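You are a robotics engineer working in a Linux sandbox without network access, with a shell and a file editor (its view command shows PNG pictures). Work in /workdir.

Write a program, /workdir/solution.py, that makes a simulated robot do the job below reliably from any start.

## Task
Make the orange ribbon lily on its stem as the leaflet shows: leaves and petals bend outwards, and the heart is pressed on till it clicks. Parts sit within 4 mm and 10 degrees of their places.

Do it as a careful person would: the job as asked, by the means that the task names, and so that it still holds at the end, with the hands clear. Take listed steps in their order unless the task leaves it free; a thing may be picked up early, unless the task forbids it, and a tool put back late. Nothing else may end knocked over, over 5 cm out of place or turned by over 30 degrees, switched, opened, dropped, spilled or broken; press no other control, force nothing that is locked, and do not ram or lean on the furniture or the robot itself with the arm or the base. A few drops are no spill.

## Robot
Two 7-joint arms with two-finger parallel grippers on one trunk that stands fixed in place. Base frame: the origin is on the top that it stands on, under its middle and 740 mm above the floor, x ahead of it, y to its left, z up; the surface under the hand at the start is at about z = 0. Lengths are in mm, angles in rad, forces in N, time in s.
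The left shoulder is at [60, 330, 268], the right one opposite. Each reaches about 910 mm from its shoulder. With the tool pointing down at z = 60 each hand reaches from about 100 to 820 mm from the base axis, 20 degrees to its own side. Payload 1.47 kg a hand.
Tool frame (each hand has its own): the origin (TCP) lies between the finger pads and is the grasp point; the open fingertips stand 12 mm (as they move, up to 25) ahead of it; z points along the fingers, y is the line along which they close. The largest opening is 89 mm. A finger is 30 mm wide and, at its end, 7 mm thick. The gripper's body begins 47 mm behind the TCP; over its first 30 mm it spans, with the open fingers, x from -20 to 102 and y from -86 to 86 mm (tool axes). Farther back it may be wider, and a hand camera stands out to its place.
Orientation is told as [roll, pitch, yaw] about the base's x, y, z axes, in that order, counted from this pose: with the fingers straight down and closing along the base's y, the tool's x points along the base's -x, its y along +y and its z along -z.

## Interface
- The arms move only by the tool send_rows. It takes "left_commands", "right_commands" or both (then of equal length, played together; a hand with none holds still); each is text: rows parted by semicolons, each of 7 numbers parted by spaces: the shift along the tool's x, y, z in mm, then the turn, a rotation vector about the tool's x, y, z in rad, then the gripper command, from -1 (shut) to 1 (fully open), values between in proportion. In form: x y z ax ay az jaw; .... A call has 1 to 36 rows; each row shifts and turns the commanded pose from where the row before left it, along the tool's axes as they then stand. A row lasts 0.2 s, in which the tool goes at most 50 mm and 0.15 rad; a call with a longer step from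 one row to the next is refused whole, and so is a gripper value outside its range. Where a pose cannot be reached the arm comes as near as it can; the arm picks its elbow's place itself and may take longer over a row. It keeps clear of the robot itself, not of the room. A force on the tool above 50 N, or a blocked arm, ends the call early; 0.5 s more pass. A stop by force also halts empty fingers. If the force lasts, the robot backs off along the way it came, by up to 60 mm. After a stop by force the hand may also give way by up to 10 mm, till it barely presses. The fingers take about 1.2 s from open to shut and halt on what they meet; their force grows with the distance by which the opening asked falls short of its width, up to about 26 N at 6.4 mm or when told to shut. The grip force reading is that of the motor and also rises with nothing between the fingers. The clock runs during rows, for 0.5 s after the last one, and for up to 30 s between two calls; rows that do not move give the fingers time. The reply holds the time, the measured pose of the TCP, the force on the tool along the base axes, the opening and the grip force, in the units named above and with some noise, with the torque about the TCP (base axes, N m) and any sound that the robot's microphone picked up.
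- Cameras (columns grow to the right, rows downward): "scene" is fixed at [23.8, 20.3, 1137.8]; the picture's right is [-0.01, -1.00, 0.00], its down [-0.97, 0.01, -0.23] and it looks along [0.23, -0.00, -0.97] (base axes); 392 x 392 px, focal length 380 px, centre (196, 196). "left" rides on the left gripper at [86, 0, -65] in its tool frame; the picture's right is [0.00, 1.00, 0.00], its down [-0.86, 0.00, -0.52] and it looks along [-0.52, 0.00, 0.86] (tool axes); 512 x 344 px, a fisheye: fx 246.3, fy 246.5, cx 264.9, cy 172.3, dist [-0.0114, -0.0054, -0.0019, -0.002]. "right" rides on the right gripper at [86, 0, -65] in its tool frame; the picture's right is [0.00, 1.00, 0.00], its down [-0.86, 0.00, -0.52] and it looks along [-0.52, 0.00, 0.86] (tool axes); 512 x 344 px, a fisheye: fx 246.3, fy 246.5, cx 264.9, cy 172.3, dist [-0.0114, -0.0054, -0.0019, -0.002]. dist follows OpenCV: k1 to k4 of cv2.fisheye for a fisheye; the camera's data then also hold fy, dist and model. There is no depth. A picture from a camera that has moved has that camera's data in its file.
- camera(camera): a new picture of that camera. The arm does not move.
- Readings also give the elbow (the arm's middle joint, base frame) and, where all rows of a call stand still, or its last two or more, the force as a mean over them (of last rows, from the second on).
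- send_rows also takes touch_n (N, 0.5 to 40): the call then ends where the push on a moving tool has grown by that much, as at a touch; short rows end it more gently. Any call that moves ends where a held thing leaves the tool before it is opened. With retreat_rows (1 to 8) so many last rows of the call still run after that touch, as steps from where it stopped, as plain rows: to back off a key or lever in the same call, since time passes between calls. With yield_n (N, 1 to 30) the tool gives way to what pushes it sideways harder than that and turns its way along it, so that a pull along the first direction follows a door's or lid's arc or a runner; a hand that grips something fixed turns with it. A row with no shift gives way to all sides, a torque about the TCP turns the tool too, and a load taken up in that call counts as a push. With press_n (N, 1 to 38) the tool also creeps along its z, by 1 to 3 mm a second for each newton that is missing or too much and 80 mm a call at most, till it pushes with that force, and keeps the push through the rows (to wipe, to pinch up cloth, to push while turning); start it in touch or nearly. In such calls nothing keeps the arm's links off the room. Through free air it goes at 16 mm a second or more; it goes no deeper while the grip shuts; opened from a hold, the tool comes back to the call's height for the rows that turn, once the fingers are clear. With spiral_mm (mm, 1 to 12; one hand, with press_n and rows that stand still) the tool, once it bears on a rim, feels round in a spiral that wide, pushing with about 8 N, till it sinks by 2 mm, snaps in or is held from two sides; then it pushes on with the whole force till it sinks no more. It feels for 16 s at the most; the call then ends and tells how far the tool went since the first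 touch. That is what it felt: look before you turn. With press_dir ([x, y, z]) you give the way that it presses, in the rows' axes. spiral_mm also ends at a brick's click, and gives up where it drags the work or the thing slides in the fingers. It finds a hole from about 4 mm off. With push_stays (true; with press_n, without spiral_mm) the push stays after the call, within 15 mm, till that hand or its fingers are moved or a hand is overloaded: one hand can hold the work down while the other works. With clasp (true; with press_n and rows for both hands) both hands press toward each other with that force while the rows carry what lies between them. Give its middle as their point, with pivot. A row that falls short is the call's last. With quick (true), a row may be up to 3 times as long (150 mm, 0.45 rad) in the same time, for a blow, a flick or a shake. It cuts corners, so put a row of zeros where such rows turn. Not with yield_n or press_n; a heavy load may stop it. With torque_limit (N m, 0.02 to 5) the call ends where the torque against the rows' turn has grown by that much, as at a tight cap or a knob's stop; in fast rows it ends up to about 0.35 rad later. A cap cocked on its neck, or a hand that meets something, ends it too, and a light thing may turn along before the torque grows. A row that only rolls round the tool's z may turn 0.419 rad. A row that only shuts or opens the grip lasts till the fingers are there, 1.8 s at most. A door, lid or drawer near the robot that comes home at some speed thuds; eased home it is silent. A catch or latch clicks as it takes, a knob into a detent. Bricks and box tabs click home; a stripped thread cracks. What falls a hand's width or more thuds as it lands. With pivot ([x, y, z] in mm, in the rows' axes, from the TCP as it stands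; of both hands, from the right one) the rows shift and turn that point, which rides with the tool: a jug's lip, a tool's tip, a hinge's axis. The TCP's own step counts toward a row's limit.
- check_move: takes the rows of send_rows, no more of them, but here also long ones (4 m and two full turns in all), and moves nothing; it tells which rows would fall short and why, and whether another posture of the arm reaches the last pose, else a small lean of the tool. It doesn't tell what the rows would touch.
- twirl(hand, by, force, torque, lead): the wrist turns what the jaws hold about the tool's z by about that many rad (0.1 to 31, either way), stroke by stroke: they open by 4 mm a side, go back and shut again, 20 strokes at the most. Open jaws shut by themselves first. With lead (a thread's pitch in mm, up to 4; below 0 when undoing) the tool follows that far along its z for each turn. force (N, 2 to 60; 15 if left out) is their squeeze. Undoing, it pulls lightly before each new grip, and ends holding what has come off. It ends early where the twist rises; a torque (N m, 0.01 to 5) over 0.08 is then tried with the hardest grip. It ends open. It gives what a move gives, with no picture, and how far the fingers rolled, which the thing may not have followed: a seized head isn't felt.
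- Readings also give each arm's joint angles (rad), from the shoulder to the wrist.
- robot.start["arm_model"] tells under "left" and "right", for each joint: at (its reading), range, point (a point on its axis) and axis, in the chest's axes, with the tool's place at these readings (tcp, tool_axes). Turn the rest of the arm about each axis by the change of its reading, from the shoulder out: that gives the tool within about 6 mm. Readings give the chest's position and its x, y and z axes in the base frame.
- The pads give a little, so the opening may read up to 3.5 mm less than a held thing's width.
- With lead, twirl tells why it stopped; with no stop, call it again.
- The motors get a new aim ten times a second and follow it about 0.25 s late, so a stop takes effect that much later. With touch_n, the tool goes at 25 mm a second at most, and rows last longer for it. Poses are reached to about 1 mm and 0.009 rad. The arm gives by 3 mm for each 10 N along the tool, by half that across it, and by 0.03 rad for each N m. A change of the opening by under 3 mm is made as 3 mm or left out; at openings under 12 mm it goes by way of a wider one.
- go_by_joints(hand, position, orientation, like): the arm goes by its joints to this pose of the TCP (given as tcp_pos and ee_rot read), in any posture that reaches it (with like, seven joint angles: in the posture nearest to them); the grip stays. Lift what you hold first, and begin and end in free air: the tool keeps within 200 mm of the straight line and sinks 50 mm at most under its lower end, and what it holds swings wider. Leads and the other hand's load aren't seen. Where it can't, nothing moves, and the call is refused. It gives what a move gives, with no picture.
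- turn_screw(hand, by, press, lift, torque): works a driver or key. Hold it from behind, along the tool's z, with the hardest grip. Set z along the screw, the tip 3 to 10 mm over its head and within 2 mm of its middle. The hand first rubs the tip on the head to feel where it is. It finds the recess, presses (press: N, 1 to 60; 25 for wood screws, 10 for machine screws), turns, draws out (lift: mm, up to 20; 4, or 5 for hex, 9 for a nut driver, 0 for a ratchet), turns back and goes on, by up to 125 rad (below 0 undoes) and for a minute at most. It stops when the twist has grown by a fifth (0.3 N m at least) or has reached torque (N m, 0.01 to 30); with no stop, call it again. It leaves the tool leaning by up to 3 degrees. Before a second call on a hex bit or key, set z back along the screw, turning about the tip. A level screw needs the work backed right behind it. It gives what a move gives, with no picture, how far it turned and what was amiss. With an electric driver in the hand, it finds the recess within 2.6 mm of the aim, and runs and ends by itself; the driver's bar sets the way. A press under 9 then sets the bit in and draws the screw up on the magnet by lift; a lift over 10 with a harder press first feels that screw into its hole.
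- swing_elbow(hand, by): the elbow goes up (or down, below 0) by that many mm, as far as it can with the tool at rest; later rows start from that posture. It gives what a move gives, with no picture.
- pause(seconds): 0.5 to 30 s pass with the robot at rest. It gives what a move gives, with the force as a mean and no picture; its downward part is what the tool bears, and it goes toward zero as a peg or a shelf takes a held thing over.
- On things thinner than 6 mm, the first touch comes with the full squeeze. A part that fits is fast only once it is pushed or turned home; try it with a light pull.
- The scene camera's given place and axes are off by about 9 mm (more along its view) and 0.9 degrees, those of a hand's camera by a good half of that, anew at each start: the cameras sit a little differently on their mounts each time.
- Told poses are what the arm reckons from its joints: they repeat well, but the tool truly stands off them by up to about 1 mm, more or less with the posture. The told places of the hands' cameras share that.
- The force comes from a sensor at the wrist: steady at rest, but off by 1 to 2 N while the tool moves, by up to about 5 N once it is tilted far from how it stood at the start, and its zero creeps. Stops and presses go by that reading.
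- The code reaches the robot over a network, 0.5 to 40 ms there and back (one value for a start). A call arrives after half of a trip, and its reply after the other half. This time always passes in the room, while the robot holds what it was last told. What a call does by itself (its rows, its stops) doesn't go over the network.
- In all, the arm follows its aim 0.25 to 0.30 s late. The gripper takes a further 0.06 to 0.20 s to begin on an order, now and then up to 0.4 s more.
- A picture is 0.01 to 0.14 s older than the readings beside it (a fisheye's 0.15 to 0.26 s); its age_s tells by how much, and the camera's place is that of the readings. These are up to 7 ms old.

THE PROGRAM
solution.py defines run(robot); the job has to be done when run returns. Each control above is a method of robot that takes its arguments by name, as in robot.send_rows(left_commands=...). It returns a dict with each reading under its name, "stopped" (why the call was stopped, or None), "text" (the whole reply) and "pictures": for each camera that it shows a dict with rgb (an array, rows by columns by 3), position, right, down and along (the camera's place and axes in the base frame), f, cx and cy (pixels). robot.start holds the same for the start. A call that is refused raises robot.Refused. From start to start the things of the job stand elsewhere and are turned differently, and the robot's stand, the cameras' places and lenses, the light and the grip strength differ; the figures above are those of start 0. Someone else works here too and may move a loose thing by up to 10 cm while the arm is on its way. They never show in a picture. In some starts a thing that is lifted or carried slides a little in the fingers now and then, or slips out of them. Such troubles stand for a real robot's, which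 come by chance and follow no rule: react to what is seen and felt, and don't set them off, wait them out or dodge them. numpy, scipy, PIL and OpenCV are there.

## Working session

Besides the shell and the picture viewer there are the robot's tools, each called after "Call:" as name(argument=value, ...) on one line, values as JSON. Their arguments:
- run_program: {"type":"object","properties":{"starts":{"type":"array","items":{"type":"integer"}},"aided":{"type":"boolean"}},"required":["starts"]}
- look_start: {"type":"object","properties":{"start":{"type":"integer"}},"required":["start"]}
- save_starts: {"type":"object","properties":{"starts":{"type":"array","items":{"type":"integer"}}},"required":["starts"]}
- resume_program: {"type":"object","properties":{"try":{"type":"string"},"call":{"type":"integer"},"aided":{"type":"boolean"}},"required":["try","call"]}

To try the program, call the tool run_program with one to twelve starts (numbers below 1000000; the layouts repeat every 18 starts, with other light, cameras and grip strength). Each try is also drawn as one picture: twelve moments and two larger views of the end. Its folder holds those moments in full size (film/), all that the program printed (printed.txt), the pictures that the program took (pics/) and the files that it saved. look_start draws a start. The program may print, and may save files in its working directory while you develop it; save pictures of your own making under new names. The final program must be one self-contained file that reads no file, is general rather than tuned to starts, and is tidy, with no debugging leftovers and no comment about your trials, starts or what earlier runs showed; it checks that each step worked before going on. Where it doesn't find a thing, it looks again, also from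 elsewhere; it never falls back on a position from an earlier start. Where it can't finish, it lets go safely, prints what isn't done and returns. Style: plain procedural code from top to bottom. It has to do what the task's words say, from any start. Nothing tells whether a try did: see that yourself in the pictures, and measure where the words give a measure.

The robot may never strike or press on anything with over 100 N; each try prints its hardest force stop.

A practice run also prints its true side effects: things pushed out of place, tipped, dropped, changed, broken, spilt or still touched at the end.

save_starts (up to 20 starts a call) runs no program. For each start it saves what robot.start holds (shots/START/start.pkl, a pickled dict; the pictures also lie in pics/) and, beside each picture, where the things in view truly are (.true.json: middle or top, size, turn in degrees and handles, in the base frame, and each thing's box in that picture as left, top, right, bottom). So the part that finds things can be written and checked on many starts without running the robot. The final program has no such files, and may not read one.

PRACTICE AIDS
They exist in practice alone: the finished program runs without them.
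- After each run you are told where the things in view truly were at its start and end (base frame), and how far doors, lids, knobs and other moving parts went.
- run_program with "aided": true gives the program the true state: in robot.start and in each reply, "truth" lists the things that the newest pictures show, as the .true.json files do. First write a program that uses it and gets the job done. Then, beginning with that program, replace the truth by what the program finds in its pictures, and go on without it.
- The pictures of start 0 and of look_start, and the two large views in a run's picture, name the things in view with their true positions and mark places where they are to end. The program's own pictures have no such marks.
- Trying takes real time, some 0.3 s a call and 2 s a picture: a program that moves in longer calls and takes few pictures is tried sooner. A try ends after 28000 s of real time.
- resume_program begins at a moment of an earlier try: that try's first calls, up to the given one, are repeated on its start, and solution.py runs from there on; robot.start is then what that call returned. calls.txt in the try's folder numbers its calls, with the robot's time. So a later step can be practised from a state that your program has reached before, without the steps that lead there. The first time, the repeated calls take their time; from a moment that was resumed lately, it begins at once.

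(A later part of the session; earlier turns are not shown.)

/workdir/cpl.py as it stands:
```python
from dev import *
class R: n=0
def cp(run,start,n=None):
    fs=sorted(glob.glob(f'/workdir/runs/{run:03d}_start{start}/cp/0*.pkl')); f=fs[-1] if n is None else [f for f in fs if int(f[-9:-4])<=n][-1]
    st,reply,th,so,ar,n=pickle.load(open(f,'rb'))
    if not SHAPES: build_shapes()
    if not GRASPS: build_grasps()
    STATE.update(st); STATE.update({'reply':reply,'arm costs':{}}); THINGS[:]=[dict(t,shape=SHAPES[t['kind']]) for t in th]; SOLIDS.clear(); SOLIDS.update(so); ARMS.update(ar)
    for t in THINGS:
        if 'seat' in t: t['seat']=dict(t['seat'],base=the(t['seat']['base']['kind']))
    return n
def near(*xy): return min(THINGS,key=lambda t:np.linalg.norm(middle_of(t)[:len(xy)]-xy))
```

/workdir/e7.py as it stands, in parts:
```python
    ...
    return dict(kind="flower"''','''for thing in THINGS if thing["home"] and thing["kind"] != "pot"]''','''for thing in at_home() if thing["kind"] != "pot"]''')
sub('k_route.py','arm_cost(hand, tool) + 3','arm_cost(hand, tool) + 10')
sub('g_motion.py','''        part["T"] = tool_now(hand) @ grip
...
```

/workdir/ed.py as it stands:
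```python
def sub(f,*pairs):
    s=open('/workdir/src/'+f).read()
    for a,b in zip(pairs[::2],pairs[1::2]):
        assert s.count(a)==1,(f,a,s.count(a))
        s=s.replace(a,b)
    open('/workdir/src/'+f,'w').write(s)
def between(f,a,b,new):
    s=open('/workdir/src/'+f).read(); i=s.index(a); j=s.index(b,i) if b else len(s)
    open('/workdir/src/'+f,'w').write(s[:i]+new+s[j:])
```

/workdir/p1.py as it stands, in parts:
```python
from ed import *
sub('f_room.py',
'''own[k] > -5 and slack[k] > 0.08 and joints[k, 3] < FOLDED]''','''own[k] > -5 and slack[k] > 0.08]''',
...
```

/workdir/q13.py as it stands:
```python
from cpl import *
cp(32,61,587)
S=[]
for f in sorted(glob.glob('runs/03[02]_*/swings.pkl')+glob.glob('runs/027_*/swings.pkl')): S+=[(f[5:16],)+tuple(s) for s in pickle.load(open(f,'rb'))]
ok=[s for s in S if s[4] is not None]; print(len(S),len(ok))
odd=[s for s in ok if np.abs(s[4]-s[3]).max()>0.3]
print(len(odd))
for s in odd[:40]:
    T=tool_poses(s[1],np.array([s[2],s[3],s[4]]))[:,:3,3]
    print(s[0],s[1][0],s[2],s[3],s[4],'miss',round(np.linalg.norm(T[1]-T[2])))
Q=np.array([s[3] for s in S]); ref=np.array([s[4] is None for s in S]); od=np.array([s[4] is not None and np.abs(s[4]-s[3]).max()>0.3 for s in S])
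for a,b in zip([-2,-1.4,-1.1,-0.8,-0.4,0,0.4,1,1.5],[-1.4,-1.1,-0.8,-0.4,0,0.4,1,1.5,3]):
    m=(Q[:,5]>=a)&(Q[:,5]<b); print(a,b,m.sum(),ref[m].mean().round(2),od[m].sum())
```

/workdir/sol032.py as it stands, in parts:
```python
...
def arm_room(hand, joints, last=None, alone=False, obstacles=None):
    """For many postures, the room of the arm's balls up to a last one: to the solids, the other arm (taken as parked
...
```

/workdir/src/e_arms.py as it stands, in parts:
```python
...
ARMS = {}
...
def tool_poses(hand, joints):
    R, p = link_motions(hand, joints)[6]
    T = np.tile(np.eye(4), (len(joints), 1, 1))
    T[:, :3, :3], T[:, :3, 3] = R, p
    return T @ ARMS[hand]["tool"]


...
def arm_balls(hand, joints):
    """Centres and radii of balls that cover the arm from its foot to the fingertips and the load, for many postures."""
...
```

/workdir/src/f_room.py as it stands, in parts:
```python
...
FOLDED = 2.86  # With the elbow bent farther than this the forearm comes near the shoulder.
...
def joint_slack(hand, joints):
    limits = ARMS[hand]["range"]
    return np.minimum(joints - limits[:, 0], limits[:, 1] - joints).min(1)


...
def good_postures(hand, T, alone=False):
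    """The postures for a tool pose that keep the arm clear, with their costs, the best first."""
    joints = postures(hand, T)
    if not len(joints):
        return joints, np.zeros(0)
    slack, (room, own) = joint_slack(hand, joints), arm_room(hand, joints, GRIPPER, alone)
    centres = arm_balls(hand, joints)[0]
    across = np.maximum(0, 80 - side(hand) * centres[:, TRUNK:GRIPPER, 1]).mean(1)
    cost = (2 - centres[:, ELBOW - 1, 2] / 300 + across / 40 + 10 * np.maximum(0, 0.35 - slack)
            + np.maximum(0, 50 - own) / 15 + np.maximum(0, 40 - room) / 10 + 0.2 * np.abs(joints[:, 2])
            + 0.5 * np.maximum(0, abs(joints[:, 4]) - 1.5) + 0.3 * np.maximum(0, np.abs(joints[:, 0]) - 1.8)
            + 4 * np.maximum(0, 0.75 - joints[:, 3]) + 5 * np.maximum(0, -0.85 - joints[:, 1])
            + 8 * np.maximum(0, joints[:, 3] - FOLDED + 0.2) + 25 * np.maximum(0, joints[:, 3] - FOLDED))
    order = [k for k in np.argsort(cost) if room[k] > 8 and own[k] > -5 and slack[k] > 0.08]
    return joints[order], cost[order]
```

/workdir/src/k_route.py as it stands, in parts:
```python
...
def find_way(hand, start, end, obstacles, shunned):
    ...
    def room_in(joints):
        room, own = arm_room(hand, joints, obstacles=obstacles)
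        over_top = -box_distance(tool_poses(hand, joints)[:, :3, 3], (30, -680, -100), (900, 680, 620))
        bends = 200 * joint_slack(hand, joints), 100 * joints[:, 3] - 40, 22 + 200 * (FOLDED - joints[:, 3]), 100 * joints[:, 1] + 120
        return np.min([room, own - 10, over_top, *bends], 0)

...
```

```bash
cd /workdir && cat >> q13.py <<'E'
print('big')
big=np.zeros(len(S),bool)
for k,s in enumerate(S):
    if od[k]:
        c=arm_balls(s[1],np.array([s[3],s[4]]))[0]; d=np.linalg.norm(c[0]-c[1],axis=1).max(); T=tool_poses(s[1],np.array([s[3],s[4]]))[:,:3,3]
        line=np.linspace(s[2],s[3],30); off=np.abs(line-s[4]).max(1).min()
        if d>60 and off>0.2: big[k]=True; print(s[0],s[1][0],s[2],s[3],s[4],round(d),round(np.linalg.norm(T[0]-T[1])),arm_room(s[1],s[3][None])[1].round(),T[0].round())
print('q6 x q7: n/refused/big')
for a,b in zip([-2,-1.3,-1.1,-0.9,-0.6],[-1.3,-1.1,-0.9,-0.6,0]):
    print(a,b,[f"{m.sum()}/{ref[m].sum()}/{big[m].sum()}" for c in np.arange(-3,3,0.75) for m in [(Q[:,5]>=a)&(Q[:,5]<b)&(Q[:,6]>=c)&(Q[:,6]<c+0.75)]])
print(ARMS['left']['range'])
E
sed -i 's/odd\[:40\]/odd[:0]/' q13.py; OMP_NUM_THREADS=1 python q13.py | tail -n +12; cat src/e_arms.py | sed -n 1,108p
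```

```text
big
027_start33 l [-0.46  0.48  1.22  2.58 -1.28 -0.46 -1.44] [-1.12  1.46  1.72  2.45 -0.41 -0.48 -2.86] [-1.02  0.8   1.31  2.28 -0.99 -0.91 -1.87] 176 1 [186.] [573. 108. 430.]
027_start33 r [-1.86  1.1   2.42  2.36 -0.48  1.21 -1.61] [-1.35  1.51  2.71  2.9  -0.39  0.7  -0.57] [-1.66  1.4   2.94  2.92  0.19  0.66 -0.99] 113 1 [65.] [104. -30. 391.]
027_start33 l [-0.71 -0.85  0.76  2.53 -2.46 -0.98 -0.77] [-0.   -0.53  0.22  2.74 -0.64 -0.67 -0.01] [-0.44 -0.59  0.52  2.69 -0.83 -0.83  0.28] 66 2 [113.] [465. 103. 435.]
027_start34 r [-0.98  1.35  2.09  2.   -0.87  1.73  2.15] [-1.26  1.74  2.59  2.7  -0.97  1.91  2.5 ] [-1.58  1.56  2.57  2.73 -0.84  1.64  2.31] 108 1 [72.] [ 289. -221.  275.]
027_start34 r [-0.93  1.4   2.61  2.9  -1.32  1.61  2.5 ] [-1.26  1.74  2.59  2.7  -0.97  1.91  2.5 ] [-1.61  1.54  2.57  2.74 -0.83  1.62  2.29] 117 2 [72.] [ 289. -221.  275.]
027_start34 l [ 0.77 -0.82 -0.01  2.78  2.37  0.43  2.56] [ 0.84 -0.69  0.04  2.64  1.64  0.68  1.64] [ 0.81 -0.74  0.06  2.66  1.74  0.51  2.23] 67 50 [142.] [257. -61. 386.]
027_start36 l [-0.18  0.56  1.54  1.76 -0.59  1.26  0.28] [-0.3   1.11  2.09  1.44 -0.83  1.21  0.77] [-0.53  0.67  1.78  1.49 -0.14  1.    0.41] 138 3 [263.] [ 418. -142.  529.]
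027_start38 r [ 1.65 -0.33 -0.52  2.75  1.4  -0.73  1.92] [ 1.7   0.07 -0.35  2.73  0.58 -1.14  2.44] [ 0.02  0.51  1.46  2.66  0.64 -1.4   1.95] 143 3 [115.] [298. 101. 303.]
030_start40 r [ 0.37  0.29  0.71  2.66 -0.66 -0.45 -0.68] [-0.    0.8   0.97  2.76 -0.92 -0.95  0.41] [ 1.09 -0.13  0.07  2.76  2.23  1.09 -1.84] 272 3 [93.] [104. 127. 201.]
030_start40 r [ 0.32  0.15  0.42  2.74  0.27 -0.54 -0.12] [-0.06  0.7   0.66  2.7  -0.79 -1.31  0.58] [ 2.39 -1.66 -1.78  2.85 -0.12 -0.75 -0.7 ] 296 4 [103.] [323.  64. 202.]
030_start42 l [ 0.15  0.22 -0.02  2.59 -1.1  -0.69 -1.66] [-0.06  0.63  0.42  2.65 -1.18 -1.32 -1.13] [-1.09  1.57  1.32  2.9  -0.22 -0.3  -2.53] 333 2 [116.] [320. -22. 199.]
030_start42 r [-2.34  0.72  2.13  1.81 -0.6   1.73 -2.62] [-1.74  1.29  2.38  1.97  0.17  1.43 -1.92] [-2.21  0.84  2.32  1.93  0.64  1.65 -2.35] 173 3 [255.] [ 332. -262.  572.]
030_start43 l [ 0.37 -0.44 -0.26  2.29  0.91  0.55 -0.66] [ 1.1  -0.91 -0.21  2.52  1.12 -0.49 -1.82] [ 0.39 -0.81 -0.27  2.57 -0.94 -0.39  0.21] 145 2 [172.] [431. 180. 591.]
030_start43 l [ 0.39 -0.44 -0.28  2.29  0.92  0.55 -0.67] [ 1.1  -0.91 -0.21  2.52  1.12 -0.49 -1.82] [ 0.39 -0.81 -0.27  2.57 -0.92 -0.39  0.19] 145 2 [172.] [431. 180. 591.]
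030_start43 l [ 0.76 -0.68 -1.01  1.81 -0.56  1.71 -2.65] [ 1.1  -0.75 -0.85  2.17  0.95  0.26 -1.92] [ 0.63 -0.49 -0.62  2.12  1.4   0.58 -2.15] 105 2 [235.] [584. 298. 551.]
030_start44 r [-1.27  0.69  1.43  2.19 -1.33  0.04 -1.71] [-0.35  0.77  0.54  2.34 -1.78 -1.17 -0.79] [-0.92  1.51  1.31  2.18 -2.92 -0.54  0.21] 232 4 [163.] [333. -17. 197.]
030_start44 r [-1.62  0.93  2.63  2.29 -0.36  0.66 -1.2 ] [-1.75  0.54  2.22  2.24 -1.28 -0.42 -1.68] [-0.64 -0.32  0.69  2.12 -1.2  -1.06 -1.25] 194 4 [226.] [458. -26. 555.]
030_start45 r [-0.85  0.14  0.53  2.04 -2.12 -1.29 -2.09] [-0.8   1.05  0.87  1.51 -2.33 -1.44 -0.58] [-0.97  1.49  1.52  1.44 -3.   -1.23 -0.07] 125 3 [184.] [ 501. -222.  294.]
030_start47 l [-1.16  1.07  2.29  1.76  2.55 -1.15 -0.01] [-1.18  1.72  2.67  1.3   2.15 -1.19 -1.02] [-2.05  0.18  1.27  1.93  1.55  1.55  0.74] 406 1 [200.] [552. 523. 494.]
030_start47 l [ 0.43  0.09 -0.84  2.42 -2.5  -1.29 -0.94] [ 1.43 -0.92 -1.39  2.49 -2.07 -1.21 -0.99] [ 1.26 -0.41 -1.36  2.54 -1.83 -1.66 -1.2 ] 145 0 [102.] [269. 180. 466.]
030_start48 l [-2.35  0.71  2.13  1.81 -0.59  1.73 -2.63] [-1.35  1.22  2.09  2.1  -0.32  1.04 -2.64] [-1.58  0.86  2.08  2.1   0.16  1.   -3.01] 120 2 [242.] [458. 125. 425.]
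032_start60 r [ 0.72 -0.19 -1.66  2.55 -2.23 -0.94 -0.15] [ 0.5  -0.8  -2.39  2.64 -1.79 -0.9   1.02] [ 0.1  -1.34 -1.96  2.49 -2.65 -0.4   1.86] 172 4 [116.] [ 253. -643.  178.]
032_start60 r [ 0.62 -0.39 -0.65  2.09  0.67  0.69  0.98] [ 1.05 -0.93 -1.26  1.77  0.54  0.74 -0.35] [ 0.97 -0.65 -1.39  1.73  0.93  0.92 -0.56] 83 4 [260.] [ 558. -603.  556.]
032_start63 l [ 0.72 -0.7  -0.54  2.42 -0.33  0.3   2.21] [ 1.2  -0.72 -1.19  2.58 -1.42 -0.59  2.44] [ 0.68 -0.77 -0.4   2.62  1.77  0.52 -0.23] 150 1 [156.] [458. 155. 430.]
032_start63 l [ 0.99 -0.74 -0.84  2.64  0.34 -0.09  0.8 ] [ 1.27 -0.72 -1.3   2.68 -1.29 -0.69  2.  ] [ 0.75 -0.81 -0.52  2.68  1.87  0.55 -0.62] 146 2 [131.] [453. 160. 410.]
032_start63 l [ 1.07 -0.72 -0.94  2.6   0.39 -0.17  0.62] [ 1.36 -0.64 -1.37  2.54 -1.2  -0.89  1.98] [ 0.92 -0.11 -1.08  2.48 -1.1  -1.35  2.25] 150 1 [158.] [483. 186. 471.]
q6 x q7: n/refused/big
-2 -1.3 ['4/0/0', '27/3/0', '26/0/1', '9/0/1', '17/2/1', '11/1/0', '10/0/0', '4/0/0']
-1.3 -1.1 ['25/6/0', '45/0/0', '60/3/3', '34/9/0', '19/1/0', '14/1/0', '18/7/0', '15/1/1']
-1.1 -0.9 ['28/0/0', '72/6/0', '81/1/0', '45/0/0', '42/3/1', '38/2/0', '41/2/0', '19/0/0']
-0.9 -0.6 ['67/12/0', '116/9/0', '120/10/0', '136/10/1', '84/10/0', '97/15/1', '102/7/2', '25/0/0']
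-0.6 0 ['54/3/1', '144/13/3', '179/10/0', '206/23/0', '176/21/0', '136/18/0', '80/10/0', '28/0/1']
[[-3.05  3.05]
 [-2.02  2.06]
 [-3.05  3.05]
 [-0.05  3.16]
 [-3.05  3.05]
 [-1.66  3.11]
 [-3.05  3.05]]


# ---------------------------------------------------------------- the arms' joints and bulk

ARMS = {}
TRUNK, ELBOW, WRIST, GRIPPER = 7, 8, 12, 16


def read_arms(start):
    chest = np.array(start["chest position"], float)
    for hand in HANDS:
        told = start["arm_model"][hand]
        ARMS[hand] = dict(at=np.array(told["at"]), range=np.array(told["range"]), axis=unit(np.array(told["axis"])),
                          point=np.array(told["point"]) + chest,
                          tool=frame(np.array(told["tcp"]) + chest, told["tool_axes"][2], told["tool_axes"][0]))


def link_motions(hand, joints):
    """For many postures, how each link has turned and shifted since the start."""
    arm = ARMS[hand]
    R, p = np.eye(3)[None], np.zeros((1, 3))
    motions = []
    for axis, point, angle in zip(arm["axis"], arm["point"], (joints - arm["at"]).T):
        step = turn(angle[:, None] * axis)
        R, p = R @ step, p + times(R, point - step @ point)
        motions.append((R, p))
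    return motions


def cone_turns(axis, a, b, cosine):
    """Both turns about the axis after which the scalar product of a and b has this value."""
    along_a, along_b = np.sum(a * axis, -1), np.sum(b * axis, -1)
    size = np.linalg.norm(np.cross(axis, a), axis=-1) * np.linalg.norm(np.cross(axis, b), axis=-1)
    with np.errstate(invalid="ignore"):
        spread = np.arccos((cosine - along_a * along_b) / (size + 1e-12))
    middle = angle_about(axis, a, b)
    return np.concatenate([middle + spread, middle - spread])


def postures(hand, T):
    """The joint angles that put the tool at T, in closed form for a fan of angles of the last joint."""
    arm = ARMS[hand]
    a, p = arm["axis"], arm["point"]
    G = T @ inverse(arm["tool"])
    t7 = np.linspace(*arm["range"][6], 90) - arm["at"][6]
    R6 = G[:3, :3] @ turn(-t7[:, None] * a[6])
    reach = apply(G, p[6]) + R6 @ (p[4] - p[6]) - p[1]
    fore, upper = p[4] - p[3], p[1] - p[3]
    t4 = cone_turns(a[3], fore, upper, (fore @ fore + upper @ upper - np.sum(reach ** 2, 1)) / 2)
    keep = np.flatnonzero(np.isfinite(t4))
    t4, t7, R6, reach = t4[keep], t7[keep % 90], R6[keep % 90], unit(reach[keep % 90])
    if not len(keep):
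        return np.zeros((0, 7))
    R4 = turn(t4[:, None] * a[3])
    bent = unit(R4 @ fore - upper)
    normal = unit(np.cross(bent, reach))
    R3 = turn(normal * angle_about(normal, bent, reach)[:, None])
    swing = cone_turns(reach, times(R3, R4 @ a[4]), R6 @ a[5], 0.0)
    keep = np.flatnonzero(np.isfinite(swing))
    if not len(keep):
        return np.zeros((0, 7))
    rows = keep % len(t4)
    R3 = turn(reach[rows] * swing[keep, None]) @ R3[rows]
    wrist = (R3 @ R4[rows]).transpose(0, 2, 1) @ R6[rows]
    t5 = angle_about(a[4], a[5], wrist @ a[5])
    t6 = -angle_about(a[5], a[4], a[4] @ wrist)
    t2 = np.nan_to_num(cone_turns(a[1], a[2], a[0], R3 @ a[2] @ a[0]))
    R3, R2 = np.concatenate([R3, R3]), turn(t2[:, None] * a[1])
    t1 = angle_about(a[0], R2 @ a[2], R3 @ a[2])
    t3 = -angle_about(a[2], a[0] @ R2, a[0] @ R3)
    joints = np.column_stack([t1, t2, t3, np.tile(np.column_stack([t4[rows], t5, t6, t7[rows]]), (2, 1))])
    joints = (joints + arm["at"] + np.pi) % (2 * np.pi) - np.pi
    return joints[np.all((joints > arm["range"][:, 0]) & (joints < arm["range"][:, 1]), 1)]


def tool_poses(hand, joints):
    R, p = link_motions(hand, joints)[6]
    T = np.tile(np.eye(4), (len(joints), 1, 1))
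    T[:, :3, :3], T[:, :3, 3] = R, p
    return T @ ARMS[hand]["tool"]


def hand_balls(opening):
    y, tip = opening / 2, fingertip(opening)
    balls = [((0, 0, -247), 62), ((0, 0, -190), 58), ((0, 0, -135), 58), ((-45, 0, -98), 28), ((55, 0, -115), 40),
             ((91, 0, -78), 33)]
    finger = [((0, 24, -95), 45), ((3, 28, -62), 35), ((0, y + 30, tip - 66), 22), ((0, y + 10, tip - 50), 22),
              ((0, y + 5, tip - 26), 18), ((8, y + 4, tip - 8), 12), ((-8, y + 4, tip - 8), 12)]
    return balls + finger + [((x, -y, z), radius) for (x, y, z), radius in finger]


def arm_balls(hand, joints):
    """Centres and radii of balls that cover the arm from its foot to the fingertips and the load, for many postures."""
    arm = ARMS[hand]
    shoulder, upper, elbow, wrist = arm["point"][1:5]
    forearm = arm["axis"][4] * np.sign(arm["axis"][4] @ (wrist - elbow))
    rise = arm["axis"][2] * np.sign(arm["axis"][2] @ (elbow - shoulder))
    balls = [(0, shoulder * (1, 1, share), 70) for share in (0.1, 0.4, 0.7)]
    balls += [(1, shoulder + rise * along, 75) for along in (0, 90, 180, 270)] + [(2, elbow, 90)]
    balls += [(3, wrist - forearm * back, radius) for back, radius in ((300, 70), (230, 60), (160, 55), (90, 60), (0, 70))]
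    carried = hand_balls(STATE[hand]["opening"])
    if STATE[hand]["load"]:
        part, grip = STATE[hand]["load"]
        carried = hand_balls(reading(hand, "opening")) + [(p, 9) for p in apply(grip, part["shape"]["beads"])]
    balls += [(6, apply(arm["tool"], p), radius) for p, radius in carried]
    links, points, radii = map(np.array, zip(*balls))
    R, p = (np.stack(np.broadcast_arrays(*motion), 1)[:, links] for motion in zip(*link_motions(hand, joints)))
    return times(R, points) + p, radii.astype(float)
```

```bash
cd /workdir && python - <<'E'
from ed import *
sub('f_room.py',"+ 5 * np.maximum(0, -0.85 - joints[:, 1])\n","+ 5 * np.maximum(0, -0.85 - joints[:, [1, 5]]).sum(1)\n")
sub('k_route.py',"""        bends = 200 * joint_slack(hand, joints), 100 * joints[:, 3] - 40, 22 + 200 * (FOLDED - joints[:, 3]), 100 * joints[:, 1] + 120
""","""        bends = (200 * joint_slack(hand, joints), 100 * joints[:, 3] - 40, 22 + 200 * (FOLDED - joints[:, 3]),
                 100 * joints[:, [1, 5]].min(1) + 120)
""")
E
cat src/h_sight.py src/i_find.py
```

```text
# ---------------------------------------------------------------- taking pictures, and calibrating the cameras

def told_camera(picture):
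    return frame(picture["position"], picture["along"], picture["right"])


def gripper_triangles(tool, opening, grow=0.5):
    pieces = [box(low - grow, high + grow) for low, high in gripper_boxes(opening)]
    return np.concatenate([apply(tool, V)[F] for V, F, _ in pieces])


def settle(view):
    """Work out where the camera and its gripper were, by the calibration as it stands."""
    state = STATE[view["hand"]]
    view["camera"] = shifted(view["told"] @ state["error"], state["shift"])
    view["tool"] = view["camera"] @ inverse(mount(view["hand"]))
    view["cover"] = np.concatenate([gripper_triangles(view["tool"], view["opening"])[:12 * 9], view["other gripper"]])
    rows, columns = np.indices(view["rgb"].shape[:2])
    coloured = (view["paint"][..., RED] > 0.5) | (view["paint"][..., GREEN] > 0.9)
    view["open"] = inside_picture(view, np.dstack([columns, rows])) & (coloured | ~silhouette(view, view["cover"], 2))


def look(hand):
    picture = STATE["robot"].camera(camera=hand)["pictures"][hand]
    rgb = picture["rgb"].astype(np.float32)
    view = dict(hand=hand, rgb=rgb, paint=paints(rgb), told=told_camera(picture), slack=0.25,
                opening=reading(hand, "opening"), lens=np.r_[picture["dist"][::-1], 1],
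                focal=np.array([picture["f"], picture["fy"]]), centre=np.array([picture["cx"], picture["cy"]]))
    view["other gripper"] = gripper_triangles(tool_now(other(hand)), reading(other(hand), "opening"), 1.0)
    settle(view)
    return view


def features(view):
    bright = (cv2.GaussianBlur(view["rgb"].max(2), (0, 0), 1.5) > 62).astype(np.uint8)
    square = np.ones((13, 13), np.uint8)
    mask = cv2.erode(cv2.morphologyEx(bright, cv2.MORPH_CLOSE, square), square)
    sift = cv2.SIFT_create(contrastThreshold=0.01, enable_precise_upscale=True)
    spots, codes = sift.detectAndCompute(cv2.cvtColor(view["rgb"].astype(np.uint8), cv2.COLOR_RGB2GRAY), mask)
    keep = [k for k, spot in enumerate(spots) if spot.size < 7]
    ways = rays(view, [spots[k].pt for k in keep])
    return ways, np.sqrt(codes[keep] / codes[keep].sum(1, keepdims=True))


def matched_rays(views):
    """Pairs of views, and pairs of rays of theirs that look at the same spot."""
    found = [features(view) for view in views]
    pairs, ways = [], []
    for i, (a, codes_a) in enumerate(found):
        for j, (b, codes_b) in enumerate(found[:i]):
            alike = codes_a @ codes_b.T
            alike[np.abs(unit(np.cross(views[j]["camera"][:3, 3] - views[i]["camera"][:3, 3], a)) @ b.T) > 0.07] = 0
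            second, best = np.sqrt(2 - 2 * np.clip(np.sort(alike, 1)[:, -2:].T, 0, 1))
            partner = alike.argmax(1)
            good = (best < 0.62 * second) & (best < 0.33) & (alike.argmax(0)[partner] == np.arange(len(a)))
            pairs += [(i, j)] * good.sum()
            ways.append(np.stack([a[good], b[partner[good]]], 1))
    return np.array(pairs), np.concatenate(ways)


def ray_misses(eyes, ways):
    """By how many pixels each pair of rays misses each other."""
    planes = np.cross((eyes[:, 1] - eyes[:, 0])[:, None], ways)
    return 246 * np.sum(planes[:, 0] * ways[:, 1], 1) / np.linalg.norm(planes, axis=(1, 2))


def meeting_points(eyes, ways):
    """Where pairs of rays meet; those that cross too flatly are left out."""
    base, normal = eyes[:, 1] - eyes[:, 0], np.cross(ways[:, 0], ways[:, 1])
    sine = np.sum(normal ** 2, 1)
    along = np.sum(np.cross(base, ways[:, 1]) * normal, 1) / (sine + 1e-9)
    return (eyes[:, 0] + along[:, None] * ways[:, 0])[(sine > 0.04) & (along > 60) & (along < 900)]


def calibrate(views):
    """Find how each camera sits on its hand and how each arm stands to the other; return the spots seen in the room."""
    pairs, ways = matched_rays(views)
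    cameras = np.array([view["camera"] for view in views])
    gives = np.r_[np.tile([0.03] * 3 + [15] * 3 + [2] * 3, 2), np.tile([0.001] * 3 + [0.5] * 3, len(views))]
    effect = np.zeros((len(views), 6, len(gives)))
    for k, view in enumerate(views):
        first = 9 * HANDS.index(view["hand"])
        effect[k, :, first:first + 6] = np.kron(np.eye(2), cameras[k, :3, :3])
        effect[k, 3:, first + 6:first + 9] = np.eye(3)
        effect[k, :, 18 + 6 * k:24 + 6 * k] = np.eye(6)

    def moved(changes):
        turned = times(turn(changes[..., :3].reshape(-1, 3)), ways.reshape(-1, 3))
        return cameras[pairs, :3, 3] + changes[..., 3:], turned.reshape(ways.shape)

    values = np.zeros(len(gives))
    for spread in (5, 3, 2, 1, 0.5, 0.4, 0.3, 0.3):
        changes = (effect @ values)[pairs]
        miss = ray_misses(*moved(changes))
        slopes = np.array([ray_misses(*moved(changes + nudge)) - miss for nudge in 1e-5 * np.eye(12).reshape(12, 2, 6)])
        J = np.einsum("kn,nkp->np", slopes / 1e-5, effect[pairs].reshape(len(pairs), 12, -1))
        weight = 0.5 / (1 + (miss / spread) ** 2) ** 2 / spread ** 2
        values -= np.linalg.solve(J.T @ (J * weight[:, None]) + np.diag(gives ** -2.0),
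                                  J.T @ (weight * miss) + values / gives ** 2)
    eyes, turned = moved((effect @ values)[pairs])
    good = np.abs(ray_misses(eyes, turned)) < 0.6
    for hand, found in zip(HANDS, values[:18].reshape(2, 9)):
        STATE[hand]["error"] = STATE[hand]["error"] @ pose(found[3:6], turn(found[:3]))
        STATE[hand]["shift"] = STATE[hand]["shift"] + found[6:]
    for view, change in zip(views, values[18:].reshape(-1, 6)):
        view["told"] = pose(view["told"][:3, 3] + change[3:], turn(change[:3]) @ view["told"][:3, :3])
        settle(view)
    return meeting_points(eyes[good], turned[good])


def find_fingers(hand, views):
    """Measure where the fingers truly are on the hand; they look the same in all its pictures."""
    opening = views[0]["opening"]
    shape = mesh([box(np.maximum(low, (-15, -99, -99)), high, BLACK) for low, high in gripper_boxes(opening)[:4]])
    shape["crease"][:] = False
    knuckles = gripper_triangles(pose(), opening, 1.5)[12 * 4:12 * 9]
    fingers = dict(kind="fingers", shape=shape, T=pose())
    own = [dict(view, camera=mount(hand), cover=knuckles, slack=0.01) for view in views]
    fit([fingers], own, (8, 6, 6, 4, 4, 3, 2, 2), [(0.01, 0.01, 0.01, 3, 3, 3)])
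    STATE[hand]["offset"] = STATE[hand]["offset"] + fingers["T"][:3, 3]
    for view in views:
        settle(view)


# ---------------------------------------------------------------- finding things

THINGS = []
FREE = (20, 20, 20, 10, 10, 10)
HELD = (15, 15, 15, 5, 5, 5)
FLAT = (0.03, 0.03, 10, 10, 10, 2)


def agreement(views, masks, points, within=520):
    """For each point, the share of the views that show it in which it lies on their mask."""
    hits, shown = np.zeros(points.shape[:-1]), np.zeros(points.shape[:-1])
    for view, mask in zip(views, masks):
        index = pixel_index(view, points)
        clear = view["open"][index] & (np.linalg.norm(points - view["camera"][:3, 3], axis=-1) < within)
        hits += clear * mask[index]
        shown += clear
    return hits / np.maximum(shown, 2)


def level_grid(height, step):
    return np.dstack(np.broadcast_arrays(np.arange(-40, 900, step)[:, None], np.arange(-900, 900, step), float(height)))


def best_views(views, point, count):
    """The nearest views that show the point freely."""
    around = point + 12 * np.vstack([np.eye(3), -np.eye(3)])
    showing = [view for view in views if view["open"][pixel_index(view, around)].all()]
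    return sorted(showing, key=lambda view: np.linalg.norm(view["camera"][:3, 3] - point))[:count]


def channels(view):
    return cv2.GaussianBlur(view["rgb"], (0, 0), 1).transpose(2, 0, 1)


def merit_of(thing):
    return thing["merit"]


def best_fit(candidates, views, reaches, give, standing=()):
    """Fit each candidate, and return the one whose edges are found best."""
    for thing in candidates:
        seen = fit([thing], [dict(view) for view in views], reaches, [give], standing)
        found, sought = seen.sum((0, 1))
        thing.update(support=support(seen), sought=sought, merit=1.5 * found - 0.5 * sought)
    return max(candidates, key=merit_of)


def find_pot(views):
    """The pot, found by its soil and its rim, and turned so that its sockets and the parts on it lie on their paints."""
    grid = level_grid(42, 4)
    soil = agreement(views, [(g > r - 4) & (b < 0.8 * g) & (g < 150) for r, g, b in map(channels, views)], grid)
    clay = agreement(views, [view["paint"][..., CLAY] > 0.5 for view in views], grid)
    radius = 4 * np.hypot(*np.mgrid[-16:17, -16:17])
    disc, rim = radius < 54, abs(radius - 59.5) < 2.5
    filled = cv2.filter2D(soil, -1, disc / disc.sum()) + cv2.filter2D(clay - soil, -1, rim / rim.sum())
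    centre = grid.reshape(-1, 3)[filled.argmax()]
    views = best_views(views, centre + 20 * Z, 6)
    if len(views) < 2:
        return None
    pot = best_fit([thing_at("pot", pose(centre * (1, 1, 0)))], views, (8, 5, 3), (0.03, 0.03, 0.03, 10, 10, 2))
    sockets = np.array([(x, y, 0) for x in (-2.5, 0, 2.5) for y in (-5, 0, 5)])
    groups = [(np.vstack([sockets + p for p in ((20, 0, 52), (-20, 0, 52), (0, 8, 84), (0, -8, 84))]), GREEN)]
    seated = [dict(thing, T=inverse(the("pot")["T"]) @ thing["T"]) for thing in at_home() if thing["kind"] != "pot"]
    groups += [(sample_points(thing), thing["shape"]["colour"]) for thing in seated]
    turned = np.array([pot["T"] @ spin(Z, yaw) for yaw in range(360)])
    score = sum(agreement(views, [view["paint"][..., paint] for view in views], np.array([apply(T, points) for T in turned])).mean(1)
                for points, paint in groups)
    yaw = np.argmax(score + 0.15 * turned[:, :3, 0] @ the("pot")["T"][:3, 0] if seated else score)
    seated = [dict(thing, T=turned[yaw] @ thing["T"]) for thing in seated]
    pot = best_fit([thing_at("pot", turned[yaw] @ spin(Z, more)) for more in (-8, 0, 8)], views, (3, 2, 2, 1.5), FLAT, seated)
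    return pot if pot["support"] > 0.4 else None


def find_racks(views):
    step = 3
    grid = level_grid(RACK_HEIGHT, step)
    masks = [(np.abs(r - b) < 0.17 * g) & (g > 70) & (g < 190) for r, g, b in map(channels, views)]
    wood = agreement(views, [wooden(view) for view in views], grid)
    grey = agreement(views, masks, grid) - 2 * wood
    offsets = np.dstack(np.meshgrid(*[np.arange(-195, 196, step)] * 2, 0, indexing="ij")).reshape(131, 131, 3)
    scores, yaws = [], np.arange(-45, 45, 3)
    for yaw in yaws:
        beyond = (np.abs(apply(spin(Z, -yaw), offsets)[..., :2]) - RACK_HALF).max(2)
        top, border = beyond < 0, (beyond > 8) & (beyond < 25)
        scores.append(cv2.filter2D(grey, -1, top / top.sum()) + cv2.filter2D(wood, -1, border / border.sum()))
    scores, racks = np.array(scores), []
    while len(racks) < 2 and scores.max() > 1.1:
        k, row, column = np.unravel_index(scores.argmax(), scores.shape)
        centre = grid[row, column] * (1, 1, 0)
        scores[:, np.linalg.norm(grid - centre, axis=2) < 220] = 0
        near = best_views(views, centre, 7)
        T = best_fit([thing_at("wide rack", pose(centre) @ spin(Z, yaws[k]))], near, (8, 5, 3, 2), FLAT)["T"]
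        kinds = [kind for kind in RACK_SLOTS if not racks or kind != racks[0]["kind"]]
        candidates = [thing_at(kind, T @ spin(Z, yaw)) for kind in kinds for yaw in (0, 180)]
        racks.append(best_fit(candidates, near, (2, 1.5), FLAT))
    return racks


def wooden(view):
    r, g, b = channels(view)
    return (r > 120) & (b < 0.8 * r) & (b > 0.45 * r) & (g > 0.76 * r) & (g < 0.94 * r)


def find_furniture(views, spots):
    """Mark as solids the leaflet, which is the plane with the most spots on it, and the wall right behind it."""
    grid = level_grid(0, 10)
    wood = agreement(views, [wooden(view) for view in views], grid, 700) > 0.5
    back = grid[wood.sum(1) > 15][-1, 0, 0] + 5
    spots = spots[box_distance(spots, (300, -500, 25), (back, 500, 330)) < 0]
    trios = spots[np.random.default_rng(0).integers(len(spots), size=(200, 3))]
    normals = unit(np.cross(trios[:, 1] - trios[:, 0], trios[:, 2] - trios[:, 0]))
    on = (np.abs(np.sum((spots - trios[:, :1]) * normals[:, None], 2)) < 3) & normals.any(1)[:, None]
    printed = spots[on[on.sum(1).argmax()]]
    normal = np.linalg.svd(printed - printed.mean(0), full_matrices=False)[2][2]
    board = frame(printed.mean(0), normal * np.sign(normal[2]), Z)
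    printed = apply(inverse(board), printed)
    across = np.arange(-400, 401, 2)
    foot = apply(board, across[:, None] * Y + X * (12 - board[2, 3]) / board[2, 0])
    runs = ndimage.label(agreement(views, [~wooden(view) for view in views], foot, 700) > 0.8)[0]
    width = np.r_[across[(runs == runs[len(runs) // 2]) & (runs > 0)], np.percentile(printed[:, 1], (1, 99))]
    top = np.percentile(printed[:, 0], 99) + 35
    SOLIDS["leaflet"] = board, (-300, width.min() - 3, -250), (top, width.max() + 3, 3), 0
    SOLIDS["wall"] = pose(), (min(back, apply(board, top * X)[0] + 40), -2000, -100), (2000, 2000, 2000), 0


def find_clutter(spots):
    """Mark as solids the heaps of spots above the top that belong to nothing known."""
    spots = spots[(spots[:, 2] > 18) & (spots[:, 2] < 300) & (spots[:, 0] > -40)]
    spots = spots[solid_distance(spots, [*FIXED, "wall", "leaflet"]) > 30]
    spots = spots[cKDTree([middle_of(thing)[:2] for thing in THINGS]).query(spots[:, :2])[0] > 100]
    spots = spots[cKDTree(spots).query_ball_point(spots, 40, return_length=True) > 3]
    while len(spots):
        heap = np.linalg.norm((spots - spots[0])[:, :2], axis=1) < 120
        SOLIDS[f"clutter {len(spots)}"] = pose(), spots[heap].min(0) * (1, 1, 0) - 55, spots[heap].max(0) + (55, 55, 35), 0
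        spots = spots[~heap]


def telling_pixels(view, things):
    """The pixels that neither the gripper nor one of these known things accounts for. Parts may lie on a rack or the soil."""
    triangles = [apply(thing["T"], thing["shape"]["V"])[thing["shape"]["F"]] for thing in things]
    for k, thing in enumerate(things):
        normal = thing["shape"]["normal"] @ thing["T"][:3, :3].T
        facing = np.sum(normal * (view["camera"][:3, 3] - triangles[k][:, 0]), 1) > 0
        if thing["kind"] in RACK_SLOTS:
            triangles[k] = split(triangles[k][facing & (np.abs(normal[:, 2]) < 0.5)], 5)
        elif thing["kind"] == "pot":
            triangles[k] = triangles[k][facing & (np.abs(thing["shape"]["centroid"][:, 2] - SOIL) > 0.1)]
    return view["open"] & ~silhouette(view, np.concatenate([np.zeros((0, 3, 3)), *triangles]), 1)


def split(triangles, rounds):
    """Cut long triangles in two again and again, so that they follow the fisheye's bent lines."""
    for _ in range(rounds):
        longest = np.linalg.norm(triangles - np.roll(triangles, -1, 1), axis=2).argmax(1)
        a, b, c = (triangles[np.arange(len(triangles)), (longest + k) % 3] for k in range(3))
        triangles = np.concatenate([np.stack([a, (a + b) / 2, c], 1), np.stack([(a + b) / 2, b, c], 1)])
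    return triangles


def painted_cells(views, masks, low, high, size=3):
    """The middles of the cells of space within a box that lie on the masks of at least two views."""
    cells = [np.zeros(0, int)]
    for view, mask in zip(views, masks):
        ways = rays(view, np.argwhere(mask)[:, ::-1]).astype(np.float32)
        eye = view["camera"][:3, 3]
        depths = np.arange(max(60, box_distance(eye, low, high)), 520, size, dtype=np.float32)
        points = (eye + ways * depths[:, None, None]).reshape(-1, 3)
        inside = np.round(points[np.all((points > low) & (points < high), 1)] / size).astype(int) + 500
        cells.append(np.unique(np.ravel_multi_index(inside.T, (1000,) * 3)))
    cells, counts = np.unique(np.concatenate(cells), return_counts=True)
    return (np.column_stack(np.unravel_index(cells[counts > 1], (1000,) * 3)) - 500.0) * size


def coverage(shape, views, maps, centres, turns):
    """For many poses of a mesh, the area in pixels that has its paint in the pictures, less the area that hasn't."""
    spots = shape["patches"]
    points = centres[:, None] + (spots["points"] - spots["points"].mean(0)) @ turns.transpose(0, 2, 1)
    normals = spots["normal"] @ turns.transpose(0, 2, 1)
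    total = 0
    for view, image in zip(views, maps):
        sight = centres.mean(0) - view["camera"][:3, 3]
        area = (np.abs(normals @ unit(sight)) + 0.2 * np.linalg.norm(spots["normal"], axis=1)) * (view["focal"][0] / np.linalg.norm(sight)) ** 2
        total = total + np.sum(area * image[(*pixel_index(view, points), spots["paint"])], 1)
    return total


def guesses(kind, views, centre, maps, stray):
    """Distinct poses of a part that cover its paint in the pictures well, with their coverage. Its middle is sought at a
    point, or as far round it as it may stray."""
    shape, generator = SHAPES[kind], np.random.default_rng(0)
    turns = Rotation.random((1500 if kind in BLADES else 300) * (1 + stray), random_state=0).as_matrix()
    centres = centre + generator.normal(0, stray / 2, (len(turns), 3))
    score = np.concatenate([coverage(shape, views, maps[0], centres[k::1 + stray], turns[k::1 + stray])[:, None]
                            for k in range(1 + stray)], 1).ravel()
    chosen = []
    for k in np.argsort(-score)[:200 + 20 * stray]:
        if len(chosen) < 14 + stray and all(differ(kind, turns[k], turns[j]) > 30 for j in chosen):
            chosen.append(k)
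    turns, centres, rows = turns[chosen], centres[chosen], np.arange(len(chosen))
    for level, spread in ((0, 5), (0, 4), (0, 3), (1, 2), (1, 1.5), (1, 1), (1, 0.7)):
        nudges = generator.normal(0, spread, (len(chosen), 30, 6)) * (np.arange(30) > 0)[:, None]
        centres = centres[:, None] + nudges[..., :3]
        turns = turn(0.035 * nudges[..., 3:].reshape(-1, 3)).reshape(-1, 30, 3, 3) @ turns[:, None]
        score = coverage(shape, views, maps[level], centres.reshape(-1, 3), turns.reshape(-1, 3, 3)).reshape(-1, 30)
        best = score.argmax(1)
        centres, turns, score = centres[rows, best], turns[rows, best], score[rows, best]
    chosen = []
    for k in np.argsort(-score):
        if len(chosen) < 4 + stray / 5 and all(differ(kind, turns[k], turns[j]) > 25 for j in chosen):
            chosen.append(k)
    pivot = shape["patches"]["points"].mean(0)
    return [(score[k], thing_at(kind, pose(centres[k], turns[k]) @ pose(-pivot))) for k in chosen]


def differ(kind, A, B):
    """The angle in degrees between two turns of a part; for round parts only their axes count."""
    cosine = (np.trace(A.T @ B) - 1) / 2 if kind in BLADES else A[:, 2] @ B[:, 2]
    return np.degrees(np.arccos(np.clip(cosine, -1, 1)))


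def mark_solids():
    """Enter the racks and the room of the flower among the solids."""
    for thing in THINGS:
        if thing["kind"] in RACK_SLOTS:
            half = np.array([*RACK_HALF, RACK_HEIGHT])
            SOLIDS[thing["kind"]] = shifted(thing["T"], -thing["T"][2, 3] * Z), -half, half, 0
        if thing["kind"] == "pot":
            SOLIDS["flower"] = thing["T"], (0, 0, 0), (0, 0, 200), 70


def whole_flower():
    """The pot and the parts on it as one thing."""
    pot = the("pot")["T"]
    pieces = [placed(inverse(pot) @ thing["T"], [thing["shape"][name] for name in ("V", "F", "paint")])
              for thing in at_home()]
    return dict(kind="flower", shape=mesh(pieces), T=pot)


def neighbours(point, *but, things=THINGS):
    return [thing for thing in things if np.linalg.norm(middle_of(thing) - point) < 260
            and not any(thing is skipped for skipped in but)]


def best_ring(ring, views, standing):
    """A ring looks much the same both ways up and at any turn, so try them all."""
    kind, flip = ring["kind"], pose(RING_HEIGHT * Z) @ spin(X, 180)
    level = pose(middle_of(ring) - RING_HEIGHT / 2 * Z)
    rings = [thing_at(kind, T @ way) for T in (ring["T"], level) for way in (pose(), flip)]
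    best_fit(rings, views, (4, 3, 2), FREE, standing)
    rings = [thing_at(kind, ring["T"] @ spin(Z, 90 / RINGS[kind][1] * k)) for ring in rings for k in range(4)]
    return best_fit(rings, views[:4], (2.5, 2, 1.5), FREE, standing)


def end_to_end(blade):
    """A blade turned so that its tip and its root change places."""
    root, tip = blade_point(blade["kind"], np.array([0.0, 0.95]), 0.0)
    chord = frame((root + tip) / 2, tip - root, Y)
    return thing_at(blade["kind"], blade["T"] @ chord @ spin(Y, 180) @ inverse(chord))


def identify(views, centre, kinds, standing, stray=0):
    """The part of one of these kinds that best explains what the pictures show near a point."""
    maps = [[], []]
    for view in views:
        image = (2 * view["paint"][..., :3] ** (1, 1, 2) - 1) * telling_pixels(view, standing)[..., None]
        scale = view["focal"][0] / np.linalg.norm(centre - view["camera"][:3, 3])
        for level, blur in zip(maps, (2.5, 0.8)):
            level.append(cv2.GaussianBlur(image + 0.4 * (blur > 1), (0, 0), blur * scale))
    ranked = sorted((guess for kind in kinds for guess in guesses(kind, views, centre, maps, stray)), key=lambda g: -g[0])
    candidates = [thing for score, thing in ranked[:6 + stray] if score > min(0.6 * ranked[0][0], ranked[0][0] - 150)]
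    best = best_fit(candidates, views, (5, 3, 2, 2), FREE, standing)
    if best["kind"] in RINGS:
        best = best_ring(best, views, standing)
    if best["kind"] in BLADES:
        best = best_fit([best, end_to_end(best)], views, (4, 3, 2), FREE, standing)
    return best_fit([best], views, (2, 1.5), FREE, standing)


def find_parts(views, wanted, known, low, high):
    """Those parts on the list that the views show within a box, besides the known things. The likeliest doubtful ones
    make up for those that are not shown clearly."""
    found, doubtful, wanted = [], [], list(wanted)
    telling = [telling_pixels(view, known) for view in views]
    for paint in (RED, GREEN):
        if not any(SHAPES[kind]["colour"] == paint for kind in wanted):
            continue
        painted = [cv2.dilate(view["paint"][..., paint], np.ones((2, 2))) > 0.45 for view in views]
        sure = [(view["paint"][..., paint] > 0.55) & tells for view, tells in zip(views, telling)]
        points = painted_cells(views, sure, low, high)
        points = points[(points[:, 2] < 70) | (solid_distance(points, ["flower"]) < 40)]
        points = points[agreement(views, painted, points) > 0.6]
        points = points[solid_distance(points, [name for name in SOLIDS if name not in ("table", "unknown", "flower", *RACK_SLOTS)]) > np.clip(points[:, 2] / 2, 3, 20)]
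        for _ in range(len(wanted) + 12):
            kinds = [kind for kind in dict.fromkeys(wanted) if SHAPES[kind]["colour"] == paint]
            fresh = [mask & tells for mask, tells in zip(painted, telling)]
            score = agreement(views, fresh, points) - 1.5 * (1 - agreement(views, painted, points))
            points, score = points[score > 0.1], score[score > 0.1]
            if not kinds or len(points) < 6:
                break
            links = cKDTree(points).sparse_distance_matrix(cKDTree(points), 6.5, output_type="coo_matrix")
            peak = np.bincount(links.row, score[links.col] ** 3).argmax()
            groups = connected_components(links, directed=False)[1]
            heap = (groups == groups[peak]) & (np.linalg.norm(points - points[peak], axis=1) < 50)
            centre = np.average(points[heap], 0, score[heap] ** 4)
            near = best_views(views, centre, 8)
            part = len(near) > 1 and identify(near, centre, kinds, neighbours(centre, things=known + found))
            if DEBUG: note('   heap', paint, heap.sum(), score[peak].round(2), centre, part and (part['kind'], round(part['support'], 2), round(part['merit']), middle_of(part)))
            if DEBUG and part: note('      fresh heap', agreement(views, fresh, sample_points(part)).mean().round(2))
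            part = part and agreement(views, fresh, sample_points(part)).mean() > 0.15 and part
            if part and part["support"] > 0.6 and part["merit"] > 120:
                found.append(part)
                wanted.remove(part["kind"])
                telling = [tells & telling_pixels(view, [part]) for view, tells in zip(views, telling)]
                heap &= np.linalg.norm(points - points[peak], axis=1) < 5
            elif part and part["support"] > 0.42 and part["merit"] > 70:
                doubtful.append(part)
            points = points[~heap]
    for part in sorted(doubtful, key=merit_of, reverse=True):
        if part["kind"] in wanted and all(np.linalg.norm(middle_of(part) - middle_of(thing)) > 25 for thing in known + found):
            found.append(part)
            wanted.remove(part["kind"])
    return found


def in_slot(part):
    """Does the part stand in a rack?"""
    return part["T"][2, 2] > 0.97 and part["T"][2, 3] < 8 and solid_distance(part["T"][:3, 3], racks_known()) < -1


def racks_known():
    return [name for name in SOLIDS if name in RACK_SLOTS]


def grounded(part):
    """A part's pose set down on what it rests on, and by how much it was seen too high."""
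    T = part["T"]
    if part["kind"] == "heart":
        T = frame(T[:3, 3], T[:3, 2], Z if T[2, 2] < 0.9 else X)
    points = apply(T, part["shape"]["V"])
    over_rack = solid_distance(points * (1, 1, 0), racks_known()) < -2
    above = T[2, 3] - 4 if in_slot(part) else np.min(points[:, 2] - RACK_HEIGHT * over_rack) - 0.3 * (part["kind"] in BLADES)
    above = above if abs(above) < 3 else 0.0
    return shifted(T, -above * Z), above


def missing(things):
    kinds = list(PARTS)
    for thing in things:
        if thing["kind"] in kinds:
            kinds.remove(thing["kind"])
    return kinds


def at_home():
    return [thing for thing in THINGS if thing["home"]]


def enter_parts(views, kinds, low, high, failures=0):
    """Find parts of these kinds within a box, and enter them among the things."""
    for part in find_parts(views, kinds, THINGS, np.maximum(low, (0, -800, 0)), np.minimum(high, (800, 800, 230))):
        THINGS.append(dict(part, T=grounded(part)[0], failures=failures))
```

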